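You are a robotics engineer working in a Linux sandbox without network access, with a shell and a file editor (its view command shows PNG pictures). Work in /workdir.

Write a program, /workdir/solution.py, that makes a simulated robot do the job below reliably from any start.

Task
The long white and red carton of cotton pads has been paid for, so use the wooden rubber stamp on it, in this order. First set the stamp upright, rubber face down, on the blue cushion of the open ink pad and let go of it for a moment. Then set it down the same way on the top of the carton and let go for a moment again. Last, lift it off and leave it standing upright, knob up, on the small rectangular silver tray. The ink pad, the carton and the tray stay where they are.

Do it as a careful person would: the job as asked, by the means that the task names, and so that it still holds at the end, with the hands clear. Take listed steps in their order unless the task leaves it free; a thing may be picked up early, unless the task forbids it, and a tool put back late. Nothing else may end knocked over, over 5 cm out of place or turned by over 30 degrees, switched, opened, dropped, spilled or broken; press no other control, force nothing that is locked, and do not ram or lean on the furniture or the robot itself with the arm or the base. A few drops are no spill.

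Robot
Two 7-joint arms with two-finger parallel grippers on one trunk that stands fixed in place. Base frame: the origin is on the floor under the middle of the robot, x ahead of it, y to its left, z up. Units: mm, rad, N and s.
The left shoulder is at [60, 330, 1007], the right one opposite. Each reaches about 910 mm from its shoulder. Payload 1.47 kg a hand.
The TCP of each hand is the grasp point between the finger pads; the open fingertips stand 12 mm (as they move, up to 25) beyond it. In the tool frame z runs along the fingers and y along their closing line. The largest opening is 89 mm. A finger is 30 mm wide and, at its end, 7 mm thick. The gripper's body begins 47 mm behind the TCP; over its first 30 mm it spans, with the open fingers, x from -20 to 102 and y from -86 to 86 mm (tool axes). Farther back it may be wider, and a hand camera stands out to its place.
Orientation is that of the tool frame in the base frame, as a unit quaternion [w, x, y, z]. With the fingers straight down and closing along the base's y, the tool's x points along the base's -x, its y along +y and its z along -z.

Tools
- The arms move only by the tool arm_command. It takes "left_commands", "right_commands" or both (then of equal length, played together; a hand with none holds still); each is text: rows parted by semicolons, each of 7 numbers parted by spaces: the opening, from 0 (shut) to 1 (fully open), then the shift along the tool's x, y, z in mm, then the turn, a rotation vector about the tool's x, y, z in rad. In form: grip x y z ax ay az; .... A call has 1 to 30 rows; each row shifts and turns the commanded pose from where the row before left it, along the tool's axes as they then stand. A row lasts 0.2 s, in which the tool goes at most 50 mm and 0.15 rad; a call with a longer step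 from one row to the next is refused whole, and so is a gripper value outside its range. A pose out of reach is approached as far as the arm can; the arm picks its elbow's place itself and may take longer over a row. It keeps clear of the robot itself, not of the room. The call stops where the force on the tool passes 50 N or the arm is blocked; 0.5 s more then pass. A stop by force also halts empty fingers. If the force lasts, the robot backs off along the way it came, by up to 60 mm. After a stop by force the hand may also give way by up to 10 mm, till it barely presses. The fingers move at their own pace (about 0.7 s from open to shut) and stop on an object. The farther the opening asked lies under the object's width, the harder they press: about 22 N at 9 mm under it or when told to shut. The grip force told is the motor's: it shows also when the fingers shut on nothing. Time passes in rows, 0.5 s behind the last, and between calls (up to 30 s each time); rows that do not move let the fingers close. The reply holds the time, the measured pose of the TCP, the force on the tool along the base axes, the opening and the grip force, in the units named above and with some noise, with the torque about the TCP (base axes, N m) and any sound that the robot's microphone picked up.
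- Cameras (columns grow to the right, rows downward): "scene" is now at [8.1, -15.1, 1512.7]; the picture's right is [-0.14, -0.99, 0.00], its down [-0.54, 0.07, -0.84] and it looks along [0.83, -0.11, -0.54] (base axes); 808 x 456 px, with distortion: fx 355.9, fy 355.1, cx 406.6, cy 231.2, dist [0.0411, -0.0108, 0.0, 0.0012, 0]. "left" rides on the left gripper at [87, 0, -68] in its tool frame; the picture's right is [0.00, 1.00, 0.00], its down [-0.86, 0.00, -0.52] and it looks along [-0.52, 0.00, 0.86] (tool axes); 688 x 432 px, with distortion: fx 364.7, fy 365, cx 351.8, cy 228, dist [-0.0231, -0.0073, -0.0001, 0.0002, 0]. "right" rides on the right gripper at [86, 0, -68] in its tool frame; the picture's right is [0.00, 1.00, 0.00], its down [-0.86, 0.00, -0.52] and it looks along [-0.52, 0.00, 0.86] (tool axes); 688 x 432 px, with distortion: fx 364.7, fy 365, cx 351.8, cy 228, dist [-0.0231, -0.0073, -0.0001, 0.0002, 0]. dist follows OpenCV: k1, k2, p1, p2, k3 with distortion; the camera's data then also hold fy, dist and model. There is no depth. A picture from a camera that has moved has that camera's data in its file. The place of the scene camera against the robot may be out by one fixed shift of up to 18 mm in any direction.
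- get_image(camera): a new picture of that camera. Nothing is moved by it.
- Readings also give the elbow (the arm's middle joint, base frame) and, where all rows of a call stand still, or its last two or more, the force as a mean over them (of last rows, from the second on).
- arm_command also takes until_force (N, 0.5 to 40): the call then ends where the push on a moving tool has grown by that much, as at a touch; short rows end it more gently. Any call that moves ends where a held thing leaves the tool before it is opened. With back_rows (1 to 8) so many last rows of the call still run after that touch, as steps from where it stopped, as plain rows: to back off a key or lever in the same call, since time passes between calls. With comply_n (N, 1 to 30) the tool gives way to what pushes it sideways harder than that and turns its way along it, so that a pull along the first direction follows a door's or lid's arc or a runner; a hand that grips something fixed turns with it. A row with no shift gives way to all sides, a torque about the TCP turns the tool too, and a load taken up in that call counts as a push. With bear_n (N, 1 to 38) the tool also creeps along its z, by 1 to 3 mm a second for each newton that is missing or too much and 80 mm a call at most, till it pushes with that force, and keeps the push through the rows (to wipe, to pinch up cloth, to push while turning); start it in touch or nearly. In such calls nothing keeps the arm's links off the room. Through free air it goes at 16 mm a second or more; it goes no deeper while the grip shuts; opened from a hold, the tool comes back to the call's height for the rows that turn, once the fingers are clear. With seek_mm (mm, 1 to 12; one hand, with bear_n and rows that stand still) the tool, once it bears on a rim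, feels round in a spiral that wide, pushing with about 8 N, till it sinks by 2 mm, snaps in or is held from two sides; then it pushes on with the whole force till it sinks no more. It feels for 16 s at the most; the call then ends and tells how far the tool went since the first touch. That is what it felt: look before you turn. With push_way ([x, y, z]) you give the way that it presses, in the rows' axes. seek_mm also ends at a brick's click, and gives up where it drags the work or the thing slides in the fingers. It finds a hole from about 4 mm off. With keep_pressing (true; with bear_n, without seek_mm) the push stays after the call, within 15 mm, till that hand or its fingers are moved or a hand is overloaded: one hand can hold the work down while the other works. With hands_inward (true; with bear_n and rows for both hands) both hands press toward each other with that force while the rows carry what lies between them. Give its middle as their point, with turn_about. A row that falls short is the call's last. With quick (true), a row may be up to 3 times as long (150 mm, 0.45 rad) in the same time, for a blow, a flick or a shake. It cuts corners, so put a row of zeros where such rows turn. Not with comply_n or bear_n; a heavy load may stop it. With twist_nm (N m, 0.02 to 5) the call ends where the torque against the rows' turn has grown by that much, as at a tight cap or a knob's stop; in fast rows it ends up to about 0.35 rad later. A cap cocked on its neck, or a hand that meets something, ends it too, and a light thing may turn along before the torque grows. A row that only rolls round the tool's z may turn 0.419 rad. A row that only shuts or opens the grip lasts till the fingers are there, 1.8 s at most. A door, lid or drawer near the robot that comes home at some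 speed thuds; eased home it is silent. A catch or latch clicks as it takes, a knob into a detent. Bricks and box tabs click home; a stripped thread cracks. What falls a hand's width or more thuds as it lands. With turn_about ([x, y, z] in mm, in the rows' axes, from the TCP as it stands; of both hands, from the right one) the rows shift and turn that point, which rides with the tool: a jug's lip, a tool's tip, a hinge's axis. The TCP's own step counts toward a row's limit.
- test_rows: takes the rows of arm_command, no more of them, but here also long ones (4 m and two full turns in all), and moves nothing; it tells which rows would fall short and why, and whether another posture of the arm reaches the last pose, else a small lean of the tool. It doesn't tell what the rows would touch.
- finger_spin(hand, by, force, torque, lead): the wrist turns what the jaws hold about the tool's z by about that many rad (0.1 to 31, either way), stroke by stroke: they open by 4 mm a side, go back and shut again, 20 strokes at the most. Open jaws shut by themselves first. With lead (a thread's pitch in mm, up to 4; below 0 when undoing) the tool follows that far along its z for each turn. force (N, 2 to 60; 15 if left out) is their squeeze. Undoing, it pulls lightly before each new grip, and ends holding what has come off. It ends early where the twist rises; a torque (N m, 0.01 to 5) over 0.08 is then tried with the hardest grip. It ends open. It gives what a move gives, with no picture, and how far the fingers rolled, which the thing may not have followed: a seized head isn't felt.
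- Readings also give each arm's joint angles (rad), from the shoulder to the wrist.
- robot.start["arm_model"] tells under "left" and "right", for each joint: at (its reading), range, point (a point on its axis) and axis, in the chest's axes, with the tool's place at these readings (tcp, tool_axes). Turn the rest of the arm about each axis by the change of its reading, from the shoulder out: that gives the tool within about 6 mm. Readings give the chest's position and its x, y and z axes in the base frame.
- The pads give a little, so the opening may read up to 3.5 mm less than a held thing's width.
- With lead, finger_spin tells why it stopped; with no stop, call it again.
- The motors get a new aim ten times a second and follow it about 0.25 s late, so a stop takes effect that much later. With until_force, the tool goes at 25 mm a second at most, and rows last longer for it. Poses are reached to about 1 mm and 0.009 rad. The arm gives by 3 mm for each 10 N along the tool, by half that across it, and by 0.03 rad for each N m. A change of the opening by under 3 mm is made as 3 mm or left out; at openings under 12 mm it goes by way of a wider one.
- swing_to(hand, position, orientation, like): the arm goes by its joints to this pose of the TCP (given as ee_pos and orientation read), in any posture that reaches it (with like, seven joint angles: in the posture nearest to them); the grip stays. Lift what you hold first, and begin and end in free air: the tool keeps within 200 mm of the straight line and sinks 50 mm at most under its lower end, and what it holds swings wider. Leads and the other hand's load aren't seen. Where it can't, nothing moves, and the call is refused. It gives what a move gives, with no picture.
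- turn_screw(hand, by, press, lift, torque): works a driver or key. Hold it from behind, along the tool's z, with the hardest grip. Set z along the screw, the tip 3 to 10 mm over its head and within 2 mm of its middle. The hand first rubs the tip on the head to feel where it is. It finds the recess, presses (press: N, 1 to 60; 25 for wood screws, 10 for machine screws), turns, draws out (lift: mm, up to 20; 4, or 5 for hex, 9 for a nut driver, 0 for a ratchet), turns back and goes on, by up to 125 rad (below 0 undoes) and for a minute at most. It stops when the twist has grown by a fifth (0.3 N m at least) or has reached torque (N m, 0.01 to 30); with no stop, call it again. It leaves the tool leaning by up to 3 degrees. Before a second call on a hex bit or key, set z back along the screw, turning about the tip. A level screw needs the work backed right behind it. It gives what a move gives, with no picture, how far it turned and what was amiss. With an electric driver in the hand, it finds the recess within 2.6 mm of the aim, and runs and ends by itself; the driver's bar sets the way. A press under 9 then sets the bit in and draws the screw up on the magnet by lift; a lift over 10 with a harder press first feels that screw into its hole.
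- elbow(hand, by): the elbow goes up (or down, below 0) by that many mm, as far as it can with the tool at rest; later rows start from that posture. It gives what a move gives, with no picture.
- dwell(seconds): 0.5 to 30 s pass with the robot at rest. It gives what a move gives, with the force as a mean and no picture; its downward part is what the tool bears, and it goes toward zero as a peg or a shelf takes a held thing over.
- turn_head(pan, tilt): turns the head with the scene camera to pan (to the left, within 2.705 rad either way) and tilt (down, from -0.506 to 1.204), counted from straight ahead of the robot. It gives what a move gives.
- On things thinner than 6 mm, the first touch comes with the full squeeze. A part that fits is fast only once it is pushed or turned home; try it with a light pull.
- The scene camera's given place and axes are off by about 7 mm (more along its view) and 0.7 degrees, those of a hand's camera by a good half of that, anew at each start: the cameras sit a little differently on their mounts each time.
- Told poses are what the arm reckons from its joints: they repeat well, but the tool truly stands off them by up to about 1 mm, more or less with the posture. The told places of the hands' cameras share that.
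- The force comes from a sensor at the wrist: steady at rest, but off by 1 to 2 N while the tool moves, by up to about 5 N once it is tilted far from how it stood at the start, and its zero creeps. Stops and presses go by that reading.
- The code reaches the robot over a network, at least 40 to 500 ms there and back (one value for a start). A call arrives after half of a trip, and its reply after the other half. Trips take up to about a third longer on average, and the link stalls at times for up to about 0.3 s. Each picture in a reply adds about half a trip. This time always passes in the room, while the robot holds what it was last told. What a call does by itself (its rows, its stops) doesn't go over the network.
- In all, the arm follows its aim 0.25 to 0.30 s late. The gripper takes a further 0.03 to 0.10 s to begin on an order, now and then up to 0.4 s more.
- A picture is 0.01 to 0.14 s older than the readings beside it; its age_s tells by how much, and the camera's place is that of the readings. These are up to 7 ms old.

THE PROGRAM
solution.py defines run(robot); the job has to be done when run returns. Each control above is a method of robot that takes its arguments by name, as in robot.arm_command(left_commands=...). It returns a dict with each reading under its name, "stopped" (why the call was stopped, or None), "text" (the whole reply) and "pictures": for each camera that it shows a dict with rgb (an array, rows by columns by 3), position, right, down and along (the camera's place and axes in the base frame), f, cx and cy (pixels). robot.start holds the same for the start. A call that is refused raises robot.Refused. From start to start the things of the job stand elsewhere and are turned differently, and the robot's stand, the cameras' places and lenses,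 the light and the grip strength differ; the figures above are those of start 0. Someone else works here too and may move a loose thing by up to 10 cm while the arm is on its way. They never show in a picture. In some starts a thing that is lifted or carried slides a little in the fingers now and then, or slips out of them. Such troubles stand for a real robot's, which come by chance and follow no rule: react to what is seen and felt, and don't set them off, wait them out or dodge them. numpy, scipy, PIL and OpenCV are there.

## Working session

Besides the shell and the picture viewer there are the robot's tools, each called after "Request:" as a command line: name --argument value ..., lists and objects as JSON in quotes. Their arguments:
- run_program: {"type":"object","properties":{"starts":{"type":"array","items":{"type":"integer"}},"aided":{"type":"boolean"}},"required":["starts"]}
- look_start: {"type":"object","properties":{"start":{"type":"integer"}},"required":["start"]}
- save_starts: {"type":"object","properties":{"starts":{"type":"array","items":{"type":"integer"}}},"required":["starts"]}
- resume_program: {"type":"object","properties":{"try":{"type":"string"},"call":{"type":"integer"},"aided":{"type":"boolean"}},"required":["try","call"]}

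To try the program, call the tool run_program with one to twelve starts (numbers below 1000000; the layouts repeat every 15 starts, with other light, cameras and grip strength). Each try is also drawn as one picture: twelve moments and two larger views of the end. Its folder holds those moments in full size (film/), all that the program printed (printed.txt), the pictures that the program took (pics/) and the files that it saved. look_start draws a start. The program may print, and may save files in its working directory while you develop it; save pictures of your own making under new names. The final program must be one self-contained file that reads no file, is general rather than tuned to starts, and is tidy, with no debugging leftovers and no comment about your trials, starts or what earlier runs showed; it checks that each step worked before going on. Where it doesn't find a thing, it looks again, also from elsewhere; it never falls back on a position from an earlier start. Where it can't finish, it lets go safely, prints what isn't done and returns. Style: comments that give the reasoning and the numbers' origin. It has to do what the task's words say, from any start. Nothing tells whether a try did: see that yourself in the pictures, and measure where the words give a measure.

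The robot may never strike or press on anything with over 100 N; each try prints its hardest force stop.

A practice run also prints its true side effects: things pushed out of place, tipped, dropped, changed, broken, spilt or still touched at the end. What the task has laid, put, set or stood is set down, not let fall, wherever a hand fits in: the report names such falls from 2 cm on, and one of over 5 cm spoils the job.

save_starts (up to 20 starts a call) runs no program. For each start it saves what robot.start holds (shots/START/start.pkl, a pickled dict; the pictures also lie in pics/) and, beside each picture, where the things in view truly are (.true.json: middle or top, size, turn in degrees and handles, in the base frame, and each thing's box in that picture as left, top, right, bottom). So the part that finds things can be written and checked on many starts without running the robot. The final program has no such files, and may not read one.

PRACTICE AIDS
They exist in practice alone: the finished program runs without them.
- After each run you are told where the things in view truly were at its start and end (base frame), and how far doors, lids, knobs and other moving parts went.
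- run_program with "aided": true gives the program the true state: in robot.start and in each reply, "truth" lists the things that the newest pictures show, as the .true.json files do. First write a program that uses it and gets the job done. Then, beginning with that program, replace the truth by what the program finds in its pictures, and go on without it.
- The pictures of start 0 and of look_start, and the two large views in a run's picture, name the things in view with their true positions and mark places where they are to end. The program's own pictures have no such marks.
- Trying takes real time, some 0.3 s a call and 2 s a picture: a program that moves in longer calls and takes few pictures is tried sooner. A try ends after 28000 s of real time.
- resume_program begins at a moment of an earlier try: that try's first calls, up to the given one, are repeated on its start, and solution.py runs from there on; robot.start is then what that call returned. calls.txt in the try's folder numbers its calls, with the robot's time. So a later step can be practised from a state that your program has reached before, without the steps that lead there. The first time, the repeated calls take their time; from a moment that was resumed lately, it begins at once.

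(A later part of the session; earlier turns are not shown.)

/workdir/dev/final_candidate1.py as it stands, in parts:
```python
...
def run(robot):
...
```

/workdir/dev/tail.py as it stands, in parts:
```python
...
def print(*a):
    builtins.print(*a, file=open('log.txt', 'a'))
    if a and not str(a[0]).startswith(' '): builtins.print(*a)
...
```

Request:
run_program --starts '[500,501,502,503,504,505,506,507,508,509,510,511]' --aided false

```text
start 500: the program ran to its end; ended at 168 s after 75 calls; force stops 0; side effects: none; picture: runs/040_start500/film.png
truly, at the start (base frame, mm): rubber stamp middle [659.0, -349.0, 839.0], turned -100.0 degrees; ink pad top [632.0, -47.0, 814.0], turned -165.0 degrees; cotton pad carton middle [665.0, -606.0, 831.0], turned 53.0 degrees; silver tray top [655.0, 117.0, 804.0], turned -86.0 degrees; ink pad middle [642.0, -82.0, 808.0], turned -165.0 degrees
truly, at the end (base frame, mm): rubber stamp middle [654.0, 118.0, 843.0], turned -71.0 degrees; ink pad top [632.0, -47.0, 814.0], turned -165.0 degrees; cotton pad carton middle [665.0, -606.0, 831.0], turned 53.0 degrees; silver tray top [655.0, 117.0, 804.0], turned -86.0 degrees
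truly, parts that move: spray bottle trigger turns from 0 (shut) to 20 (open) degrees: -0 at the start, -0 to -0 on the way, -0 at the end; coil winder crank turns from 0 (shut) to 360 (open) degrees: 0 at the start, 0 to 0 on the way, 0 at the end; copper wire reel turns from 0 (shut) to 360 (open) degrees: 0 at the start, 0 to 0 on the way, 0 at the end
The stamp stands on the ink pad.
The stamp stands on the carton.
The stamp stands on the tray.

start 501: the program ran to its end; ended at 172 s after 76 calls; force stops 0; side effects: none; picture: runs/040_start501/film.png
truly, at the start (base frame, mm): rubber stamp middle [618.0, -351.0, 839.0], turned 43.0 degrees; ink pad top [577.0, -17.0, 814.0], turned -65.0 degrees; cotton pad carton middle [615.0, -565.0, 831.0], turned 70.0 degrees; silver tray top [618.0, 283.0, 804.0], turned -99.0 degrees; ink pad middle [610.0, -2.0, 808.0], turned -65.0 degrees; silver display tray middle [618.0, 283.0, 804.0], turned -99.0 degrees
truly, at the end (base frame, mm): rubber stamp middle [613.0, 287.0, 843.0], turned 95.0 degrees; ink pad top [578.0, -18.0, 814.0], turned -65.0 degrees; cotton pad carton middle [615.0, -565.0, 831.0], turned 70.0 degrees; silver tray top [618.0, 283.0, 804.0], turned -99.0 degrees; silver display tray middle [618.0, 283.0, 804.0], turned -99.0 degrees
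truly, parts that move: coil winder crank turns from 0 (shut) to 360 (open) degrees: 0 at the start, 0 to 0 on the way, 0 at the end; copper wire reel turns from 0 (shut) to 360 (open) degrees: 0 at the start, 0 to 0 on the way, 0 at the end; punch case lid turns from 0 (shut) to 105 (open) degrees: -0 at the start, -0 to -0 on the way, -0 at the end
The stamp stands on the ink pad.
The stamp stands on the carton.
The stamp stands on the tray.

start 502: the program ran to its end; ended at 212 s after 90 calls; force stops 0; side effects: none; picture: runs/040_start502/film.png
truly, at the start (base frame, mm): rubber stamp middle [596.0, 13.0, 839.0], turned -38.0 degrees; ink pad top [664.0, 284.0, 814.0], turned -72.0 degrees; cotton pad carton middle [626.0, -149.0, 831.0], turned -39.0 degrees; silver tray top [669.0, 450.0, 804.0], turned 171.0 degrees
truly, at the end (base frame, mm): rubber stamp middle [670.0, 449.0, 843.0], turned -8.0 degrees; ink pad top [663.0, 285.0, 814.0], turned -72.0 degrees; cotton pad carton middle [626.0, -149.0, 831.0], turned -39.0 degrees; silver tray top [669.0, 450.0, 804.0], turned 171.0 degrees; silver display tray middle [669.0, 450.0, 804.0], turned 171.0 degrees; ink pad middle [698.0, 296.0, 808.0], turned -72.0 degrees
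truly, parts that move: punch case lid turns from 0 (shut) to 105 (open) degrees: -0 at the start, -0 to -0 on the way, -0 at the end
The stamp stands on the ink pad.
The stamp stands on the carton.
The stamp has slipped out of the left hand.
The stamp stands on the tray.

start 503: the program ran to its end; ended at 238 s after 106 calls; force stops 0; side effects: none; picture: runs/040_start503/film.png
truly, at the start (base frame, mm): rubber stamp middle [601.0, -294.0, 839.0], turned -169.0 degrees; ink pad top [630.0, -79.0, 814.0], turned 156.0 degrees; cotton pad carton middle [645.0, -587.0, 831.0], turned -87.0 degrees; silver tray top [667.0, 152.0, 804.0], turned -90.0 degrees
truly, at the end (base frame, mm): rubber stamp middle [664.0, 146.0, 843.0], turned 105.0 degrees; ink pad top [631.0, -80.0, 814.0], turned 156.0 degrees; cotton pad carton middle [645.0, -588.0, 831.0], turned -87.0 degrees; silver tray top [667.0, 152.0, 804.0], turned -90.0 degrees
truly, parts that move: spray bottle trigger turns from 0 (shut) to 20 (open) degrees: -0 at the start, -0 to -0 on the way, -0 at the end; copper wire reel turns from 0 (shut) to 360 (open) degrees: 0 at the start, 0 to 0 on the way, 0 at the end; coil winder crank turns from 0 (shut) to 360 (open) degrees: 0 at the start, 0 to 0 on the way, 0 at the end; punch guide turns from 0 (shut) to 100 (open) degrees: -0 at the start, -0 to -0 on the way, -0 at the end; punch case lid turns from 0 (shut) to 105 (open) degrees: -0 at the start, -0 to -0 on the way, -0 at the end
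The stamp stands on the ink pad.
The stamp has slipped out of the right hand.
The stamp stands on the carton.
The stamp has slipped out of the right hand.
The stamp stands on the tray.

start 504: the program ran to its end; ended at 193 s after 89 calls; force stops 0; side effects: none; picture: runs/040_start504/film.png
truly, at the start (base frame, mm): rubber stamp middle [697.0, -170.0, 839.0], turned -108.0 degrees; ink pad top [518.0, -113.0, 814.0], turned -81.0 degrees; cotton pad carton middle [682.0, -460.0, 831.0], turned -108.0 degrees; silver tray top [628.0, 391.0, 804.0], turned 76.0 degrees; ink pad middle [554.0, -107.0, 808.0], turned -81.0 degrees
truly, at the end (base frame, mm): rubber stamp middle [627.0, 390.0, 843.0], turned 61.0 degrees; ink pad top [518.0, -112.0, 814.0], turned -81.0 degrees; cotton pad carton middle [682.0, -460.0, 831.0], turned -108.0 degrees; silver tray top [628.0, 391.0, 804.0], turned 76.0 degrees; silver display tray middle [628.0, 391.0, 804.0], turned 76.0 degrees; spray bottle trigger middle [815.0, 611.0, 1025.0], turned to -0.0 degrees (shut 0.0, open 20.0)
truly, parts that move: spray bottle trigger turns from 0 (shut) to 20 (open) degrees: -0 at the start, -0 to -0 on the way, -0 at the end; punch case lid turns from 0 (shut) to 105 (open) degrees: -0 at the start, -0 to -0 on the way, -0 at the end; coil winder crank turns from 0 (shut) to 360 (open) degrees: 0 at the start, 0 to 0 on the way, 0 at the end; copper wire reel turns from 0 (shut) to 360 (open) degrees: 0 at the start, 0 to 0 on the way, 0 at the end
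The stamp stands on the ink pad.
The stamp stands on the carton.
The stamp stands on the tray.

start 505: the program ran to its end; ended at 170 s after 75 calls; force stops 0; side effects: none; picture: runs/040_start505/film.png
truly, at the start (base frame, mm): rubber stamp middle [564.0, -261.0, 839.0], turned 57.0 degrees; ink pad top [616.0, -103.0, 814.0], turned -105.0 degrees; cotton pad carton middle [763.0, -605.0, 831.0], turned -93.0 degrees; silver tray top [645.0, 325.0, 804.0], turned 67.0 degrees; ink pad middle [651.0, -112.0, 808.0], turned -105.0 degrees
truly, at the end (base frame, mm): rubber stamp middle [635.0, 312.0, 843.0], turned 96.0 degrees; ink pad top [616.0, -102.0, 814.0], turned -105.0 degrees; cotton pad carton middle [763.0, -605.0, 831.0], turned -93.0 degrees; silver tray top [645.0, 325.0, 804.0], turned 67.0 degrees; silver display tray middle [645.0, 325.0, 804.0], turned 67.0 degrees
truly, parts that move: spray bottle trigger turns from 0 (shut) to 20 (open) degrees: -0 at the start, -0 to -0 on the way, -0 at the end; coil winder crank turns from 0 (shut) to 360 (open) degrees: 0 at the start, 0 to 0 on the way, 0 at the end; copper wire reel turns from 0 (shut) to 360 (open) degrees: 0 at the start, 0 to 0 on the way, 0 at the end; hole press ram slides from 0 (shut) to 28 (open) mm: 0 at the start, 0 to 0 on the way, 0 at the end; punch guide turns from 0 (shut) to 100 (open) degrees: -0 at the start, -0 to -0 on the way, -0 at the end; punch case lid turns from 0 (shut) to 105 (open) degrees: -0 at the start, -0 to -0 on the way, -0 at the end
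The stamp stands on the ink pad.
The stamp stands on the carton.
The stamp stands on the tray.

start 506: the program ran to its end; ended at 158 s after 74 calls; force stops 0; side effects: none; picture: runs/040_start506/film.png
truly, at the start (base frame, mm): rubber stamp middle [614.0, -212.0, 839.0], turned -74.0 degrees; ink pad top [696.0, -61.0, 814.0], turned 92.0 degrees; cotton pad carton middle [768.0, -315.0, 831.0], turned -74.0 degrees; silver tray top [650.0, 189.0, 804.0], turned 164.0 degrees; silver display tray middle [650.0, 189.0, 804.0], turned 164.0 degrees; ink pad middle [660.0, -62.0, 808.0], turned 92.0 degrees
truly, at the end (base frame, mm): rubber stamp middle [652.0, 201.0, 843.0], turned -15.0 degrees; ink pad top [697.0, -60.0, 814.0], turned 92.0 degrees; cotton pad carton middle [768.0, -315.0, 831.0], turned -74.0 degrees; silver tray top [650.0, 189.0, 804.0], turned 164.0 degrees
truly, parts that move: copper wire reel turns from 0 (shut) to 360 (open) degrees: 0 at the start, 0 to 0 on the way, 0 at the end; coil winder crank turns from 0 (shut) to 360 (open) degrees: 0 at the start, 0 to 0 on the way, 0 at the end
The stamp stands on the ink pad.
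The stamp stands on the carton.
The stamp stands on the tray.

start 507: the program ran to its end; ended at 171 s after 75 calls; force stops 0; side effects: none; picture: runs/040_start507/film.png
truly, at the start (base frame, mm): rubber stamp middle [696.0, -108.0, 839.0], turned -13.0 degrees; ink pad top [552.0, -73.0, 814.0], turned -173.0 degrees; cotton pad carton middle [664.0, -509.0, 831.0], turned -98.0 degrees; silver tray top [633.0, 306.0, 804.0], turned 102.0 degrees; ink pad middle [557.0, -109.0, 808.0], turned -173.0 degrees; silver display tray middle [633.0, 306.0, 804.0], turned 102.0 degrees
truly, at the end (base frame, mm): rubber stamp middle [633.0, 308.0, 843.0], turned -66.0 degrees; ink pad top [552.0, -73.0, 814.0], turned -173.0 degrees; cotton pad carton middle [664.0, -509.0, 831.0], turned -98.0 degrees; silver tray top [633.0, 306.0, 804.0], turned 102.0 degrees; silver display tray middle [633.0, 306.0, 804.0], turned 102.0 degrees
truly, parts that move: coil winder crank turns from 0 (shut) to 360 (open) degrees: 0 at the start, 0 to 0 on the way, 0 at the end; punch case lid turns from 0 (shut) to 105 (open) degrees: -0 at the start, -0 to -0 on the way, -0 at the end; copper wire reel turns from 0 (shut) to 360 (open) degrees: 0 at the start, 0 to 0 on the way, 0 at the end; punch guide turns from 0 (shut) to 100 (open) degrees: -0 at the start, -0 to -0 on the way, -0 at the end
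The stamp stands on the ink pad.
The stamp stands on the carton.
The stamp stands on the tray.

start 508: the program ran to its end; ended at 190 s after 90 calls; force stops 0; side effects: none; picture: runs/040_start508/film.png
truly, at the start (base frame, mm): rubber stamp middle [710.0, -269.0, 839.0], turned -26.0 degrees; ink pad top [616.0, -10.0, 814.0], turned 155.0 degrees; cotton pad carton middle [629.0, -343.0, 831.0], turned 1.0 degrees; silver tray top [603.0, 181.0, 804.0], turned -107.0 degrees; silver display tray middle [603.0, 181.0, 804.0], turned -107.0 degrees; ink pad middle [601.0, -43.0, 808.0], turned 155.0 degrees
truly, at the end (base frame, mm): rubber stamp middle [602.0, 183.0, 843.0], turned 73.0 degrees; ink pad top [617.0, -10.0, 814.0], turned 155.0 degrees; cotton pad carton middle [629.0, -343.0, 831.0], turned 1.0 degrees; silver tray top [603.0, 181.0, 804.0], turned -107.0 degrees; silver display tray middle [603.0, 181.0, 804.0], turned -107.0 degrees
truly, parts that move: spray bottle trigger turns from 0 (shut) to 20 (open) degrees: -0 at the start, -0 to -0 on the way, -0 at the end; coil winder crank turns from 0 (shut) to 360 (open) degrees: 0 at the start, 0 to 0 on the way, 0 at the end; copper wire reel turns from 0 (shut) to 360 (open) degrees: 0 at the start, 0 to 0 on the way, 0 at the end
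The stamp stands on the ink pad.
The stamp stands on the carton.
The stamp has slipped out of the right hand.
The stamp stands on the tray.

start 509: the program ran to its end; ended at 167 s after 74 calls; force stops 0; side effects: none; picture: runs/040_start509/film.png
truly, at the start (base frame, mm): rubber stamp middle [660.0, -169.0, 839.0], turned 171.0 degrees; ink pad top [539.0, -131.0, 814.0], turned -172.0 degrees; cotton pad carton middle [601.0, -404.0, 831.0], turned -131.0 degrees; silver tray top [644.0, 141.0, 804.0], turned 130.0 degrees; ink pad middle [544.0, -167.0, 808.0], turned -172.0 degrees
truly, at the end (base frame, mm): rubber stamp middle [647.0, 141.0, 843.0], turned -65.0 degrees; ink pad top [539.0, -131.0, 814.0], turned -172.0 degrees; cotton pad carton middle [601.0, -404.0, 831.0], turned -131.0 degrees; silver tray top [644.0, 141.0, 804.0], turned 130.0 degrees; ink pad middle [544.0, -167.0, 808.0], turned -172.0 degrees
truly, parts that move: coil winder crank turns from 0 (shut) to 360 (open) degrees: 0 at the start, 0 to 0 on the way, 0 at the end; copper wire reel turns from 0 (shut) to 360 (open) degrees: 0 at the start, 0 to 0 on the way, 0 at the end; punch case lid turns from 0 (shut) to 105 (open) degrees: -0 at the start, -0 to -0 on the way, -0 at the end; ultrasonic cleaner start key slides from 0 (shut) to 2 (open) mm: -0 at the start, -0 to -0 on the way, -0 at the end
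The stamp stands on the ink pad.
The stamp stands on the carton.
The stamp stands on the tray.

start 510: the program ran to its end; ended at 164 s after 75 calls; force stops 0; side effects: none; picture: runs/040_start510/film.png
truly, at the start (base frame, mm): rubber stamp middle [758.0, -297.0, 839.0], turned 78.0 degrees; ink pad top [694.0, -6.0, 814.0], turned -16.0 degrees; cotton pad carton middle [645.0, -417.0, 831.0], turned -68.0 degrees; silver tray top [772.0, 187.0, 804.0], turned 13.0 degrees; ink pad middle [704.0, 29.0, 808.0], turned -16.0 degrees; silver display tray middle [772.0, 187.0, 804.0], turned 13.0 degrees
truly, at the end (base frame, mm): rubber stamp middle [760.0, 181.0, 843.0], turned 179.0 degrees; ink pad top [694.0, -6.0, 814.0], turned -16.0 degrees; cotton pad carton middle [645.0, -417.0, 831.0], turned -68.0 degrees; silver tray top [772.0, 187.0, 804.0], turned 13.0 degrees
truly, parts that move: coil winder crank turns from 0 (shut) to 360 (open) degrees: 0 at the start, 0 to 0 on the way, 0 at the end; copper wire reel turns from 0 (shut) to 360 (open) degrees: 0 at the start, 0 to 0 on the way, 0 at the end; punch case lid turns from 0 (shut) to 105 (open) degrees: -0 at the start, -0 to -0 on the way, -0 at the end
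The stamp stands on the ink pad.
The stamp stands on the carton.
The stamp stands on the tray.

start 511: the program ran to its end; ended at 184 s after 74 calls; force stops 0; side effects: none; picture: runs/040_start511/film.png
truly, at the start (base frame, mm): rubber stamp middle [663.0, -254.0, 839.0], turned 21.0 degrees; ink pad top [628.0, -23.0, 814.0], turned -166.0 degrees; cotton pad carton middle [773.0, -473.0, 831.0], turned -85.0 degrees; silver tray top [719.0, 146.0, 804.0], turned -90.0 degrees; ink pad middle [637.0, -58.0, 808.0], turned -166.0 degrees; silver display tray middle [719.0, 146.0, 804.0], turned -90.0 degrees
truly, at the end (base frame, mm): rubber stamp middle [719.0, 146.0, 843.0], turned -77.0 degrees; ink pad top [629.0, -23.0, 814.0], turned -166.0 degrees; cotton pad carton middle [773.0, -473.0, 831.0], turned -85.0 degrees; silver tray top [719.0, 146.0, 804.0], turned -90.0 degrees
truly, parts that move: punch guide turns from 0 (shut) to 100 (open) degrees: -0 at the start, -0 to -0 on the way, -0 at the end; coil winder crank turns from 0 (shut) to 360 (open) degrees: 0 at the start, 0 to 0 on the way, 0 at the end; copper wire reel turns from 0 (shut) to 360 (open) degrees: 0 at the start, 0 to 0 on the way, 0 at the end; punch case lid turns from 0 (shut) to 105 (open) degrees: -0 at the start, -0 to -0 on the way, -0 at the end
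The stamp stands on the ink pad.
The stamp stands on the carton.
The stamp stands on the tray.
```

```bash
cd /workdir; head -40 runs/040_start502/calls.txt | cut -c1-150; ls runs/040_start502/pics | head -60; cat dev/mont.py; cat dev/picn.py
```

```text
1 3.5 s swing_to
2 3.8 s get_image
3 7.5 s swing_to
4 7.8 s get_image
5 9.7 s swing_to
6 10.0 s get_image
7 12.5 s swing_to
8 12.8 s get_image
9 14.6 s swing_to
10 14.8 s get_image
11 17.3 s swing_to
12 17.6 s get_image
13 49.6 s swing_to
14 52.0 s swing_to
15 52.3 s get_image
16 57.0 s arm_command
17 57.3 s get_image
18 59.5 s arm_command
19 62.6 s arm_command
20 63.8 s arm_command
21 65.3 s arm_command
22 65.6 s test_rows
23 69.6 s arm_command
24 69.9 s get_image
25 71.2 s arm_command
26 77.1 s arm_command
27 79.6 s arm_command
28 81.3 s arm_command
29 83.5 s dwell
30 85.2 s arm_command
31 85.5 s get_image
32 88.4 s arm_command
33 88.7 s get_image
34 93.7 s swing_to
35 94.0 s get_image
36 97.8 s arm_command
37 98.1 s get_image
38 101.0 s arm_command
39 104.2 s arm_command
40 105.5 s arm_command
000_left.json
000_left.png
000_right.json
000_right.png
000_scene.json
000_scene.png
002_left.json
002_left.png
005_right.json
005_right.png
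007_left.json
007_left.png
009_right.json
009_right.png
012_left.json
012_left.png
014_right.json
014_right.png
018_left.json
018_left.png
021_left.json
021_left.png
030_left.json
030_left.png
039_left.json
039_left.png
041_left.json
041_left.png
044_left.json
044_left.png
047_left.json
047_left.png
057_left.json
057_left.png
066_left.json
066_left.png
068_left.json
068_left.png
071_left.json
071_left.png
073_left.json
073_left.png
085_left.json
085_left.png
087_left.json
087_left.png
090_left.json
090_left.png
092_left.json
092_left.png
100_left.json
100_left.png
109_left.json
109_left.png
111_left.json
111_left.png
import cv2, glob, numpy as np, sys, os
# usage: mont.py out cols scale files...
out,cols,sc=sys.argv[1],int(sys.argv[2]),float(sys.argv[3])
ims=[]
for f in sys.argv[4:]:
    im=cv2.resize(cv2.imread(f),(int(688*sc),int(432*sc)),interpolation=cv2.INTER_AREA)
    cv2.putText(im,'/'.join(f.split('/')[-3::2])[:-4],(3,12),0,.42,(0,255,0),1); ims.append(im)
while len(ims)%cols: ims.append(np.zeros_like(ims[0]))
cv2.imwrite(out,np.vstack([np.hstack(ims[i:i+cols]) for i in range(0,len(ims),cols)]))
import sys,glob
f=sorted(f for f in glob.glob(f'runs/{sys.argv[1]}/pics/*.png') if not f.split('/')[-1].startswith('000'))
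print(' '.join(f[int(n)-3] for n in sys.argv[2:]))
```

View /workdir/runs/040_start503/film.png

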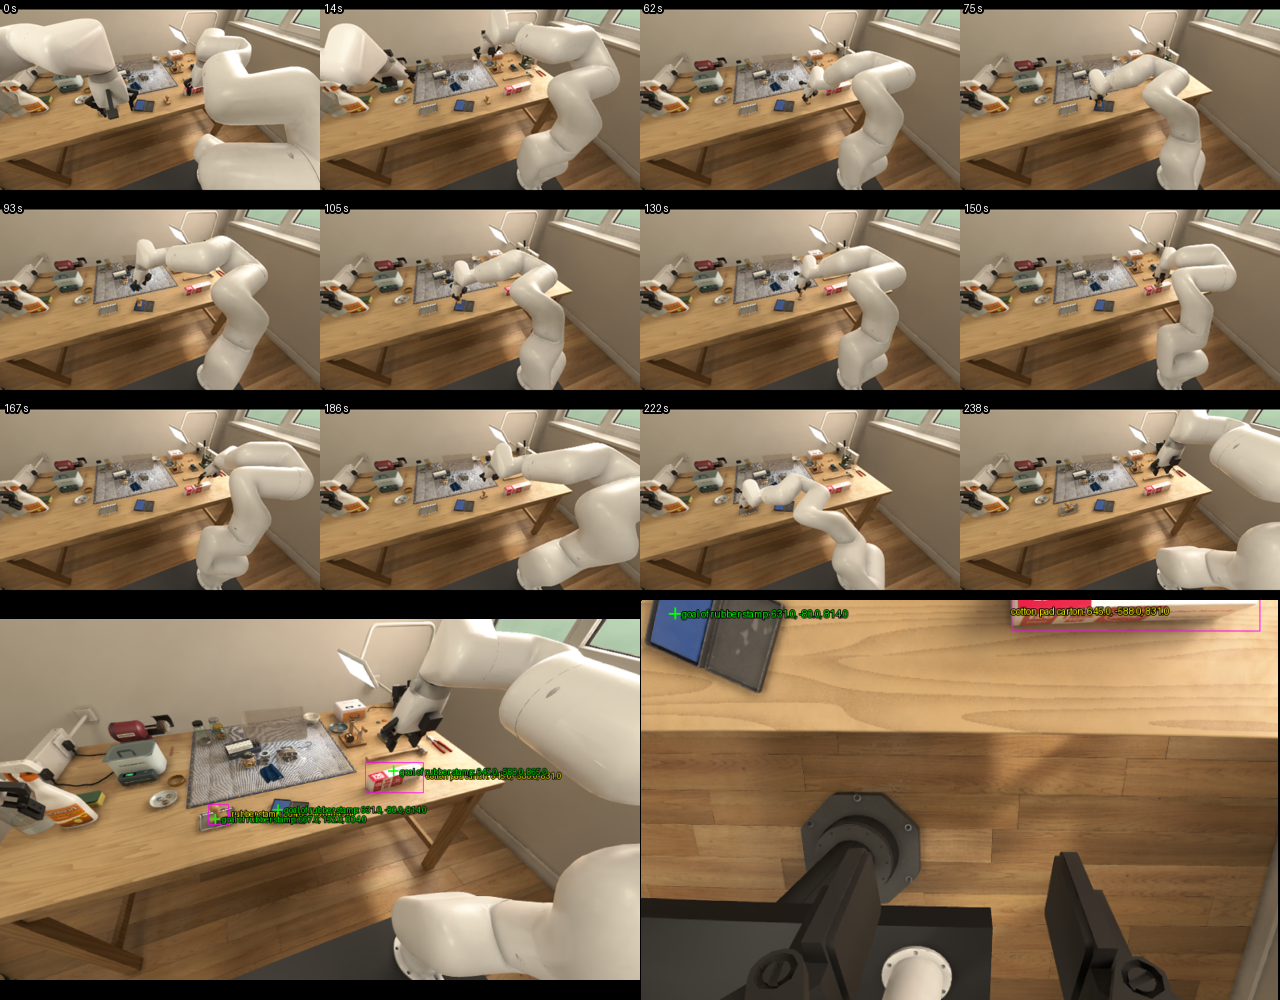

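```bash
cd /workdir; cat > dev/releases.py <<'EOF'
import sys,glob,subprocess
# usage: releases.py out run...   -> montage of the first picture after every dwell
out=sys.argv[1]; files=[]
for r in sys.argv[2:]:
    calls=[l.split()[-1] for l in open(f'runs/{r}/calls.txt') if l.strip()]
    pics=sorted((f for f in glob.glob(f'runs/{r}/pics/*.png') if not f.split('/')[-1].startswith('000')), key=lambda f:int(f.split('/')[-1].split('_')[0]))
    n=0; want=False; got=[]
    for c in calls:
        if c=='dwell': want=True
        if c=='get_image':
            if want: got.append(pics[n]); want=False
            n+=1
    print(r,len(got),n,len(pics)); files+=got
subprocess.run(['python3','dev/mont.py',out,'3','0.55',*files])
EOF
python3 dev/releases.py /tmp/rel_a.png 040_start50{0,1,2,3}; python3 dev/releases.py /tmp/rel_b.png 040_start50{4,5,6,7}; python3 dev/releases.py /tmp/rel_c.png 040_start50{8,9} 040_start51{0,1}
```

```text
040_start500 3 21 21
040_start501 3 21 21
040_start502 3 25 25
040_start503 3 29 29
040_start504 3 23 23
040_start505 3 21 21
040_start506 3 21 21
040_start507 3 21 21
040_start508 3 25 25
040_start509 3 21 21
040_start510 3 21 21
040_start511 3 21 21
```

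View /tmp/rel_a.png

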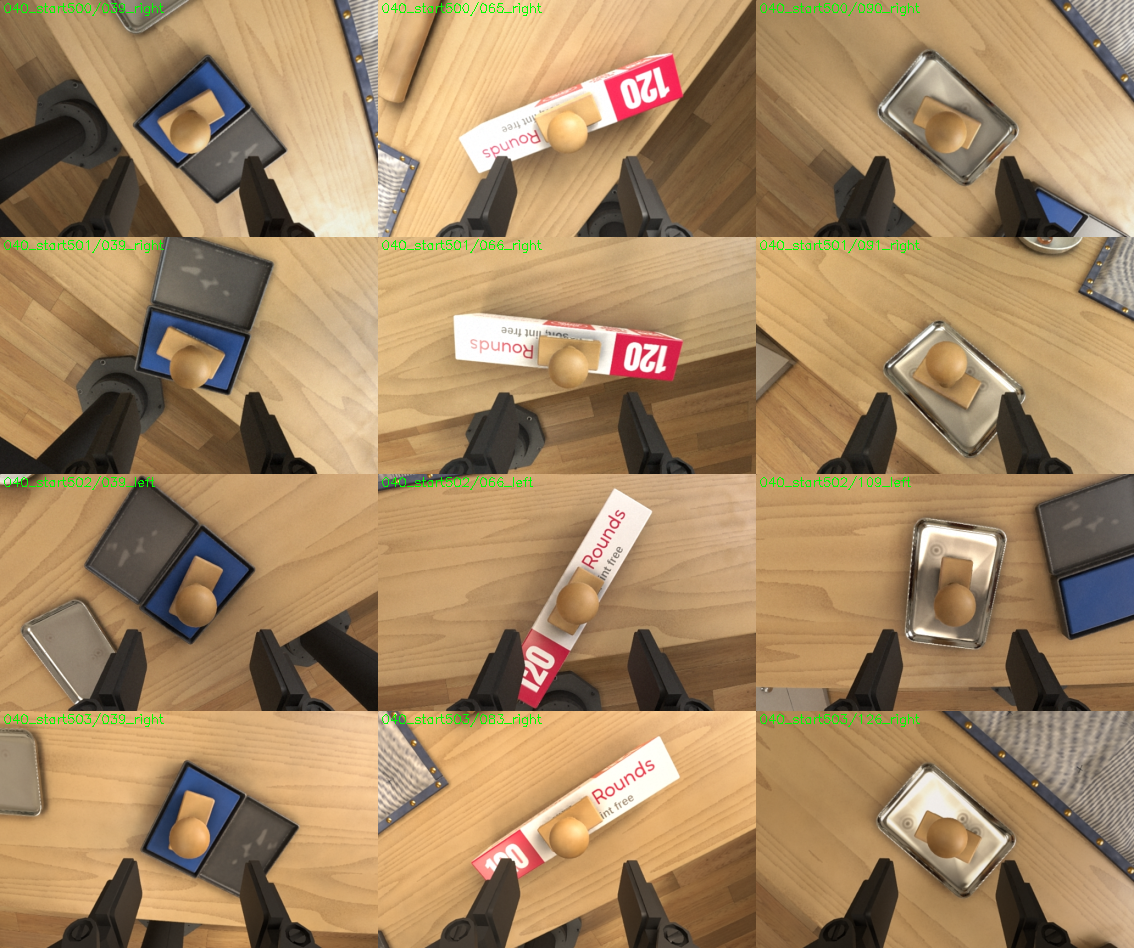

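View /tmp/rel_b.png

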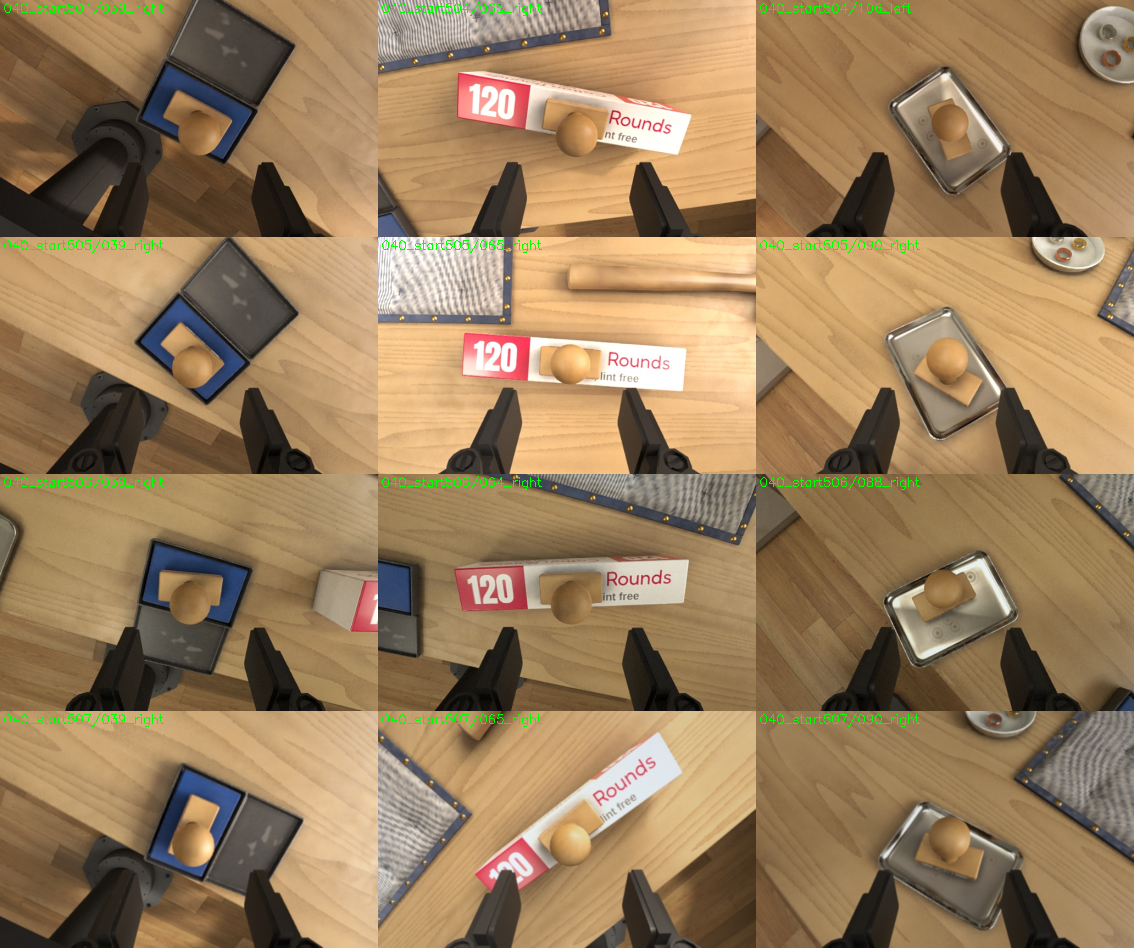

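View /tmp/rel_c.png

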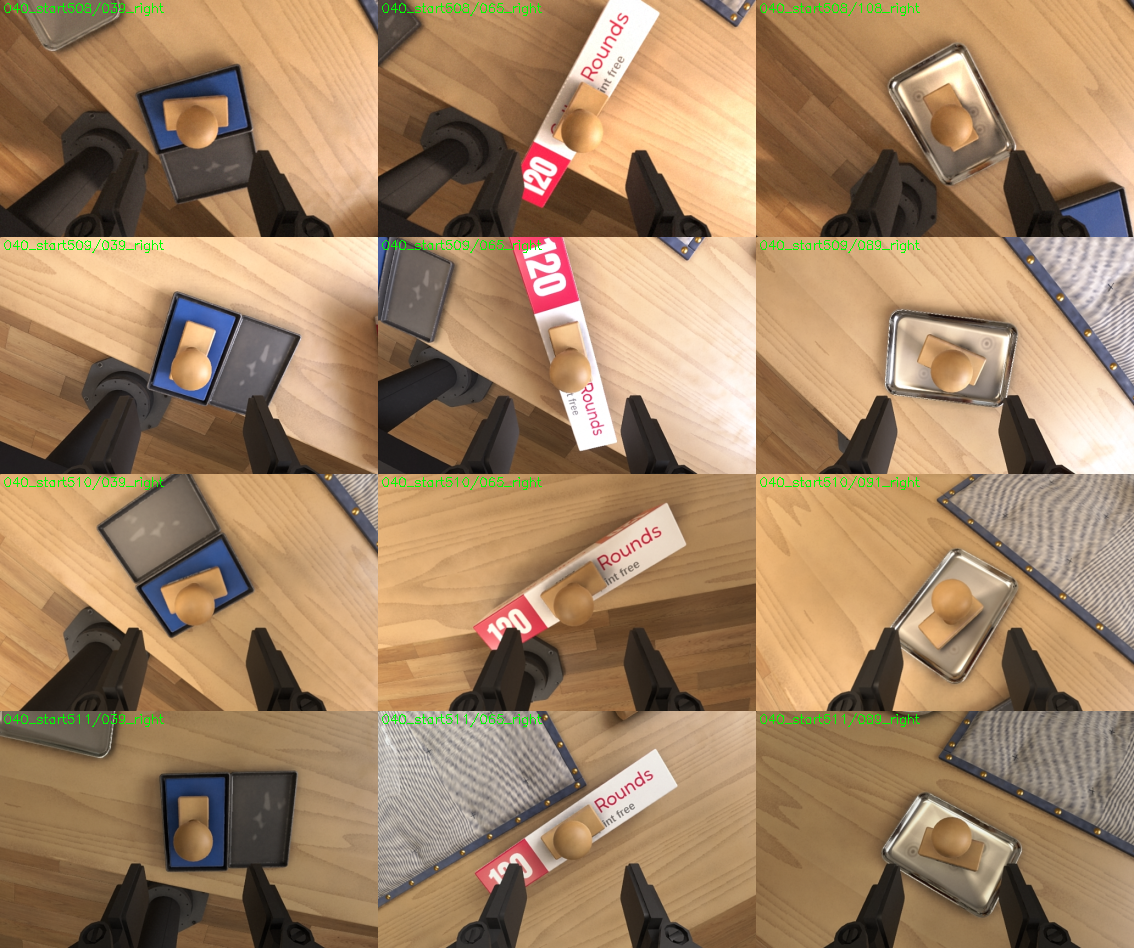

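Request:
run_program --starts '[512,513,514,515,516,517,518,519,520,527,528,529]' --aided false

```text
start 512: the program ran to its end; ended at 195 s after 76 calls; force stops 0; side effects: none; picture: runs/041_start512/film.png
truly, at the start (base frame, mm): rubber stamp middle [541.0, 25.0, 839.0], turned 146.0 degrees; ink pad top [554.0, 209.0, 814.0], turned -103.0 degrees; cotton pad carton middle [717.0, -112.0, 831.0], turned -90.0 degrees; ink pad middle [589.0, 201.0, 808.0], turned -103.0 degrees
truly, at the end (base frame, mm): rubber stamp middle [684.0, 525.0, 843.0], turned 113.0 degrees; ink pad top [554.0, 209.0, 814.0], turned -103.0 degrees; cotton pad carton middle [717.0, -112.0, 831.0], turned -90.0 degrees; silver tray top [682.0, 524.0, 804.0], turned -82.0 degrees; ink pad middle [589.0, 201.0, 808.0], turned -103.0 degrees; silver display tray middle [682.0, 524.0, 804.0], turned -82.0 degrees
truly, parts that move: coil winder crank turns from 0 (shut) to 360 (open) degrees: 0 at the start, 0 to 0 on the way, 0 at the end; punch case lid turns from 0 (shut) to 105 (open) degrees: -0 at the start, -0 to -0 on the way, -0 at the end; ultrasonic cleaner lid turns from 0 (shut) to 98 (open) degrees: -0 at the start, -0 to -0 on the way, -0 at the end
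The stamp stands on the ink pad.
The stamp stands on the carton.
The stamp stands on the tray.

start 513: the program ran to its end; ended at 156 s after 74 calls; force stops 0; side effects: none; picture: runs/041_start513/film.png
truly, at the start (base frame, mm): rubber stamp middle [556.0, -438.0, 839.0], turned 171.0 degrees; ink pad top [557.0, -204.0, 814.0], turned -105.0 degrees; cotton pad carton middle [647.0, -456.0, 831.0], turned -80.0 degrees; silver tray top [679.0, 232.0, 804.0], turned 87.0 degrees; ink pad middle [592.0, -213.0, 808.0], turned -105.0 degrees
truly, at the end (base frame, mm): rubber stamp middle [682.0, 233.0, 843.0], turned -78.0 degrees; ink pad top [557.0, -204.0, 814.0], turned -105.0 degrees; cotton pad carton middle [647.0, -456.0, 831.0], turned -80.0 degrees; silver tray top [679.0, 232.0, 804.0], turned 87.0 degrees; ink pad middle [592.0, -213.0, 808.0], turned -105.0 degrees; spray bottle trigger middle [815.0, 612.0, 1025.0], turned to -0.0 degrees (shut 0.0, open 20.0)
truly, parts that move: spray bottle trigger turns from 0 (shut) to 20 (open) degrees: -0 at the start, -0 to -0 on the way, -0 at the end; coil winder crank turns from 0 (shut) to 360 (open) degrees: 0 at the start, 0 to 0 on the way, 0 at the end; copper wire reel turns from 0 (shut) to 360 (open) degrees: 0 at the start, 0 to 0 on the way, 0 at the end
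The stamp stands on the ink pad.
The stamp stands on the carton.
The stamp stands on the tray.

start 514: the program ran to its end; ended at 169 s after 82 calls; force stops 0; side effects: none; picture: runs/041_start514/film.png
truly, at the start (base frame, mm): rubber stamp middle [662.0, -235.0, 839.0], turned -167.0 degrees; ink pad top [702.0, 91.0, 814.0], turned 79.0 degrees; cotton pad carton middle [674.0, -477.0, 831.0], turned -113.0 degrees; silver tray top [714.0, 245.0, 804.0], turned 19.0 degrees; ink pad middle [666.0, 98.0, 808.0], turned 79.0 degrees; silver display tray middle [714.0, 245.0, 804.0], turned 19.0 degrees
truly, at the end (base frame, mm): rubber stamp middle [715.0, 247.0, 843.0], turned -12.0 degrees; ink pad top [702.0, 91.0, 814.0], turned 79.0 degrees; cotton pad carton middle [674.0, -477.0, 831.0], turned -113.0 degrees; silver tray top [714.0, 245.0, 804.0], turned 19.0 degrees
truly, parts that move: coil winder crank turns from 0 (shut) to 360 (open) degrees: 0 at the start, 0 to 0 on the way, 0 at the end; copper wire reel turns from 0 (shut) to 360 (open) degrees: 0 at the start, 0 to 0 on the way, 0 at the end
The stamp stands on the ink pad.
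The stamp stands on the carton.
The stamp stands on the tray.

start 515: the program ran to its end; ended at 168 s after 75 calls; force stops 0; side effects: none; picture: runs/041_start515/film.png
truly, at the start (base frame, mm): rubber stamp middle [659.0, -349.0, 839.0], turned -100.0 degrees; ink pad top [632.0, -47.0, 814.0], turned -165.0 degrees; cotton pad carton middle [665.0, -606.0, 831.0], turned 53.0 degrees; silver tray top [655.0, 117.0, 804.0], turned -86.0 degrees; ink pad middle [642.0, -82.0, 808.0], turned -165.0 degrees; silver display tray middle [655.0, 117.0, 804.0], turned -86.0 degrees
truly, at the end (base frame, mm): rubber stamp middle [653.0, 118.0, 843.0], turned -72.0 degrees; ink pad top [632.0, -47.0, 814.0], turned -164.0 degrees; cotton pad carton middle [665.0, -607.0, 831.0], turned 53.0 degrees; silver tray top [655.0, 117.0, 804.0], turned -86.0 degrees
truly, parts that move: coil winder crank turns from 0 (shut) to 360 (open) degrees: 0 at the start, 0 to 0 on the way, 0 at the end; copper wire reel turns from 0 (shut) to 360 (open) degrees: 0 at the start, 0 to 0 on the way, 0 at the end
The stamp stands on the ink pad.
The stamp stands on the carton.
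The stamp stands on the tray.

start 516: the program ran to its end; ended at 189 s after 83 calls; force stops 0; side effects: none; picture: runs/041_start516/film.png
truly, at the start (base frame, mm): rubber stamp middle [618.0, -351.0, 839.0], turned 43.0 degrees; ink pad top [577.0, -17.0, 814.0], turned -65.0 degrees; cotton pad carton middle [615.0, -565.0, 831.0], turned 70.0 degrees; silver tray top [618.0, 283.0, 804.0], turned -99.0 degrees; ink pad middle [610.0, -2.0, 808.0], turned -65.0 degrees; silver display tray middle [618.0, 283.0, 804.0], turned -99.0 degrees
truly, at the end (base frame, mm): rubber stamp middle [615.0, 284.0, 843.0], turned 98.0 degrees; ink pad top [577.0, -17.0, 814.0], turned -65.0 degrees; cotton pad carton middle [612.0, -568.0, 831.0], turned 70.0 degrees; silver tray top [618.0, 283.0, 804.0], turned -99.0 degrees; silver display tray middle [618.0, 283.0, 804.0], turned -99.0 degrees
truly, parts that move: coil winder crank turns from 0 (shut) to 360 (open) degrees: 0 at the start, 0 to 0 on the way, 0 at the end; copper wire reel turns from 0 (shut) to 360 (open) degrees: 0 at the start, 0 to 0 on the way, 0 at the end; punch case lid turns from 0 (shut) to 105 (open) degrees: -0 at the start, -0 to -0 on the way, -0 at the end
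The stamp stands on the ink pad.
The stamp stands on the carton.
The stamp stands on the tray.

start 517: the program ran to its end; ended at 172 s after 74 calls; force stops 0; side effects: none; picture: runs/041_start517/film.png
truly, at the start (base frame, mm): rubber stamp middle [596.0, 13.0, 839.0], turned -38.0 degrees; ink pad top [664.0, 284.0, 814.0], turned -72.0 degrees; cotton pad carton middle [626.0, -149.0, 831.0], turned -39.0 degrees; silver tray top [669.0, 450.0, 804.0], turned 171.0 degrees
truly, at the end (base frame, mm): rubber stamp middle [668.0, 449.0, 843.0], turned -8.0 degrees; ink pad top [663.0, 285.0, 814.0], turned -71.0 degrees; cotton pad carton middle [626.0, -149.0, 831.0], turned -39.0 degrees; silver tray top [669.0, 450.0, 804.0], turned 171.0 degrees; silver display tray middle [669.0, 450.0, 804.0], turned 171.0 degrees; ink pad middle [697.0, 296.0, 808.0], turned -71.0 degrees
The stamp stands on the ink pad.
The stamp stands on the carton.
The stamp stands on the tray.

start 518: the program ran to its end; ended at 251 s after 118 calls; force stops 0; side effects: none; picture: runs/041_start518/film.png
truly, at the start (base frame, mm): rubber stamp middle [601.0, -294.0, 839.0], turned -169.0 degrees; ink pad top [630.0, -79.0, 814.0], turned 156.0 degrees; cotton pad carton middle [645.0, -587.0, 831.0], turned -87.0 degrees; silver tray top [667.0, 152.0, 804.0], turned -90.0 degrees; ink pad middle [615.0, -112.0, 808.0], turned 156.0 degrees; silver display tray middle [667.0, 152.0, 804.0], turned -90.0 degrees
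truly, at the end (base frame, mm): rubber stamp middle [665.0, 151.0, 843.0], turned 105.0 degrees; ink pad top [630.0, -79.0, 814.0], turned 156.0 degrees; cotton pad carton middle [645.0, -587.0, 831.0], turned -87.0 degrees; silver tray top [667.0, 152.0, 804.0], turned -90.0 degrees
truly, parts that move: copper wire reel turns from 0 (shut) to 360 (open) degrees: 0 at the start, 0 to 0 on the way, 0 at the end; coil winder crank turns from 0 (shut) to 360 (open) degrees: 0 at the start, 0 to 0 on the way, 0 at the end; punch case lid turns from 0 (shut) to 105 (open) degrees: -0 at the start, -0 to -0 on the way, -0 at the end; punch guide turns from 0 (shut) to 100 (open) degrees: -0 at the start, -0 to -0 on the way, -0 at the end
The stamp has slipped out of the right hand.
The stamp stands on the ink pad.
The stamp stands on the carton.
The stamp stands on the tray.

start 519: the program ran to its end; ended at 189 s after 89 calls; force stops 0; side effects: none; picture: runs/041_start519/film.png
truly, at the start (base frame, mm): rubber stamp middle [697.0, -170.0, 839.0], turned -108.0 degrees; ink pad top [518.0, -113.0, 814.0], turned -81.0 degrees; cotton pad carton middle [682.0, -460.0, 831.0], turned -108.0 degrees; silver tray top [628.0, 391.0, 804.0], turned 76.0 degrees; ink pad middle [554.0, -107.0, 808.0], turned -81.0 degrees
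truly, at the end (base frame, mm): rubber stamp middle [622.0, 393.0, 843.0], turned 62.0 degrees; ink pad top [519.0, -113.0, 814.0], turned -81.0 degrees; cotton pad carton middle [682.0, -460.0, 831.0], turned -108.0 degrees; silver tray top [628.0, 391.0, 804.0], turned 76.0 degrees; silver display tray middle [628.0, 391.0, 804.0], turned 76.0 degrees; spray bottle trigger middle [815.0, 611.0, 1025.0], turned to -0.0 degrees (shut 0.0, open 20.0)
truly, parts that move: spray bottle trigger turns from 0 (shut) to 20 (open) degrees: -0 at the start, -0 to -0 on the way, -0 at the end; punch case lid turns from 0 (shut) to 105 (open) degrees: -0 at the start, -0 to -0 on the way, -0 at the end; coil winder crank turns from 0 (shut) to 360 (open) degrees: 0 at the start, 0 to 0 on the way, 0 at the end; copper wire reel turns from 0 (shut) to 360 (open) degrees: 0 at the start, 0 to 0 on the way, 0 at the end
The stamp stands on the ink pad.
The stamp stands on the carton.
The stamp stands on the tray.

start 520: the program ran to its end; ended at 189 s after 75 calls; force stops 0; side effects: none; picture: runs/041_start520/film.png
truly, at the start (base frame, mm): rubber stamp middle [564.0, -261.0, 839.0], turned 57.0 degrees; ink pad top [616.0, -103.0, 814.0], turned -105.0 degrees; cotton pad carton middle [763.0, -605.0, 831.0], turned -93.0 degrees; silver tray top [645.0, 325.0, 804.0], turned 67.0 degrees; ink pad middle [651.0, -112.0, 808.0], turned -105.0 degrees
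truly, at the end (base frame, mm): rubber stamp middle [637.0, 312.0, 843.0], turned -140.0 degrees; ink pad top [616.0, -103.0, 814.0], turned -105.0 degrees; cotton pad carton middle [763.0, -605.0, 831.0], turned -93.0 degrees; silver tray top [645.0, 325.0, 804.0], turned 67.0 degrees; silver display tray middle [645.0, 325.0, 804.0], turned 67.0 degrees
truly, parts that move: coil winder crank turns from 0 (shut) to 360 (open) degrees: 0 at the start, 0 to 0 on the way, 0 at the end; copper wire reel turns from 0 (shut) to 360 (open) degrees: 0 at the start, 0 to 0 on the way, 0 at the end; punch guide turns from 0 (shut) to 100 (open) degrees: -0 at the start, -0 to -0 on the way, -0 at the end
The stamp stands on the ink pad.
The stamp stands on the carton.
The stamp stands on the tray.

start 527: the program ran to its end; ended at 167 s after 76 calls; force stops 0; side effects: none; picture: runs/041_start527/film.png
truly, at the start (base frame, mm): rubber stamp middle [541.0, 25.0, 839.0], turned 146.0 degrees; ink pad top [554.0, 209.0, 814.0], turned -103.0 degrees; cotton pad carton middle [717.0, -112.0, 831.0], turned -90.0 degrees; silver tray top [682.0, 524.0, 804.0], turned -82.0 degrees; ink pad middle [589.0, 201.0, 808.0], turned -103.0 degrees
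truly, at the end (base frame, mm): rubber stamp middle [682.0, 524.0, 843.0], turned 112.0 degrees; ink pad top [554.0, 209.0, 814.0], turned -103.0 degrees; cotton pad carton middle [717.0, -112.0, 831.0], turned -90.0 degrees; silver tray top [682.0, 524.0, 804.0], turned -81.0 degrees; ink pad middle [589.0, 201.0, 808.0], turned -103.0 degrees; silver display tray middle [682.0, 524.0, 804.0], turned -81.0 degrees
truly, parts that move: coil winder crank turns from 0 (shut) to 360 (open) degrees: 0 at the start, 0 to 0 on the way, 0 at the end; punch case lid turns from 0 (shut) to 105 (open) degrees: -0 at the start, -0 to -0 on the way, -0 at the end; copper wire reel turns from 0 (shut) to 360 (open) degrees: 0 at the start, 0 to 0 on the way, 0 at the end; ultrasonic cleaner lid turns from 0 (shut) to 98 (open) degrees: -0 at the start, -0 to -0 on the way, -0 at the end
The stamp stands on the ink pad.
The stamp stands on the carton.
The stamp stands on the tray.

start 528: the program ran to its end; ended at 164 s after 74 calls; force stops 0; side effects: none; picture: runs/041_start528/film.png
truly, at the start (base frame, mm): rubber stamp middle [556.0, -438.0, 839.0], turned 171.0 degrees; ink pad top [557.0, -204.0, 814.0], turned -105.0 degrees; cotton pad carton middle [647.0, -456.0, 831.0], turned -80.0 degrees; silver tray top [679.0, 232.0, 804.0], turned 87.0 degrees; ink pad middle [592.0, -213.0, 808.0], turned -105.0 degrees
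truly, at the end (base frame, mm): rubber stamp middle [680.0, 241.0, 843.0], turned -58.0 degrees; ink pad top [557.0, -204.0, 814.0], turned -105.0 degrees; cotton pad carton middle [647.0, -457.0, 831.0], turned -80.0 degrees; silver tray top [679.0, 232.0, 804.0], turned 87.0 degrees; ink pad middle [592.0, -213.0, 808.0], turned -105.0 degrees; spray bottle trigger middle [815.0, 611.0, 1025.0], turned to -0.0 degrees (shut 0.0, open 20.0)
truly, parts that move: spray bottle trigger turns from 0 (shut) to 20 (open) degrees: -0 at the start, -0 to -0 on the way, -0 at the end; coil winder crank turns from 0 (shut) to 360 (open) degrees: 0 at the start, 0 to 0 on the way, 0 at the end; copper wire reel turns from 0 (shut) to 360 (open) degrees: 0 at the start, 0 to 0 on the way, 0 at the end; ultrasonic cleaner lid turns from 0 (shut) to 98 (open) degrees: -0 at the start, -0 to -0 on the way, -0 at the end
The stamp stands on the ink pad.
The stamp stands on the carton.
The stamp stands on the tray.

start 529: the program ran to its end; ended at 171 s after 82 calls; force stops 0; side effects: none; picture: runs/041_start529/film.png
truly, at the start (base frame, mm): rubber stamp middle [662.0, -235.0, 839.0], turned -167.0 degrees; ink pad top [702.0, 91.0, 814.0], turned 79.0 degrees; cotton pad carton middle [674.0, -477.0, 831.0], turned -113.0 degrees; silver tray top [714.0, 245.0, 804.0], turned 19.0 degrees; ink pad middle [666.0, 98.0, 808.0], turned 79.0 degrees
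truly, at the end (base frame, mm): rubber stamp middle [716.0, 247.0, 843.0], turned -11.0 degrees; ink pad top [702.0, 92.0, 814.0], turned 79.0 degrees; cotton pad carton middle [674.0, -477.0, 831.0], turned -113.0 degrees; silver tray top [714.0, 245.0, 804.0], turned 19.0 degrees
The stamp stands on the ink pad.
The stamp stands on the carton.
The stamp stands on the tray.
```

```bash
cd /workdir; python3 dev/releases.py /tmp/rel_a.png 041_start51{2,3,4,5}; python3 dev/releases.py /tmp/rel_b.png 041_start51{6,7,8,9}; python3 dev/releases.py /tmp/rel_c.png 041_start52{0,7,8,9}; md5sum solution.py dev/final_candidate1.py; grep -l "" runs/*_start5[0-2][0-9]/printed.txt | wc -l; grep -c slipped runs/04[01]_*/printed.txt | grep -v ":0"
```

```text
041_start512 3 21 21
041_start513 3 21 21
041_start514 3 22 22
041_start515 3 21 21
041_start516 3 22 22
041_start517 3 21 21
041_start518 4 32 32
041_start519 3 23 23
041_start520 3 21 21
041_start527 3 21 21
041_start528 3 21 21
041_start529 3 22 22
8eb6e1820145aa48e790bdf6c438896c  solution.py
8eb6e1820145aa48e790bdf6c438896c  dev/final_candidate1.py
24
runs/040_start502/printed.txt:1
runs/040_start503/printed.txt:2
runs/040_start508/printed.txt:1
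runs/041_start518/printed.txt:1
```

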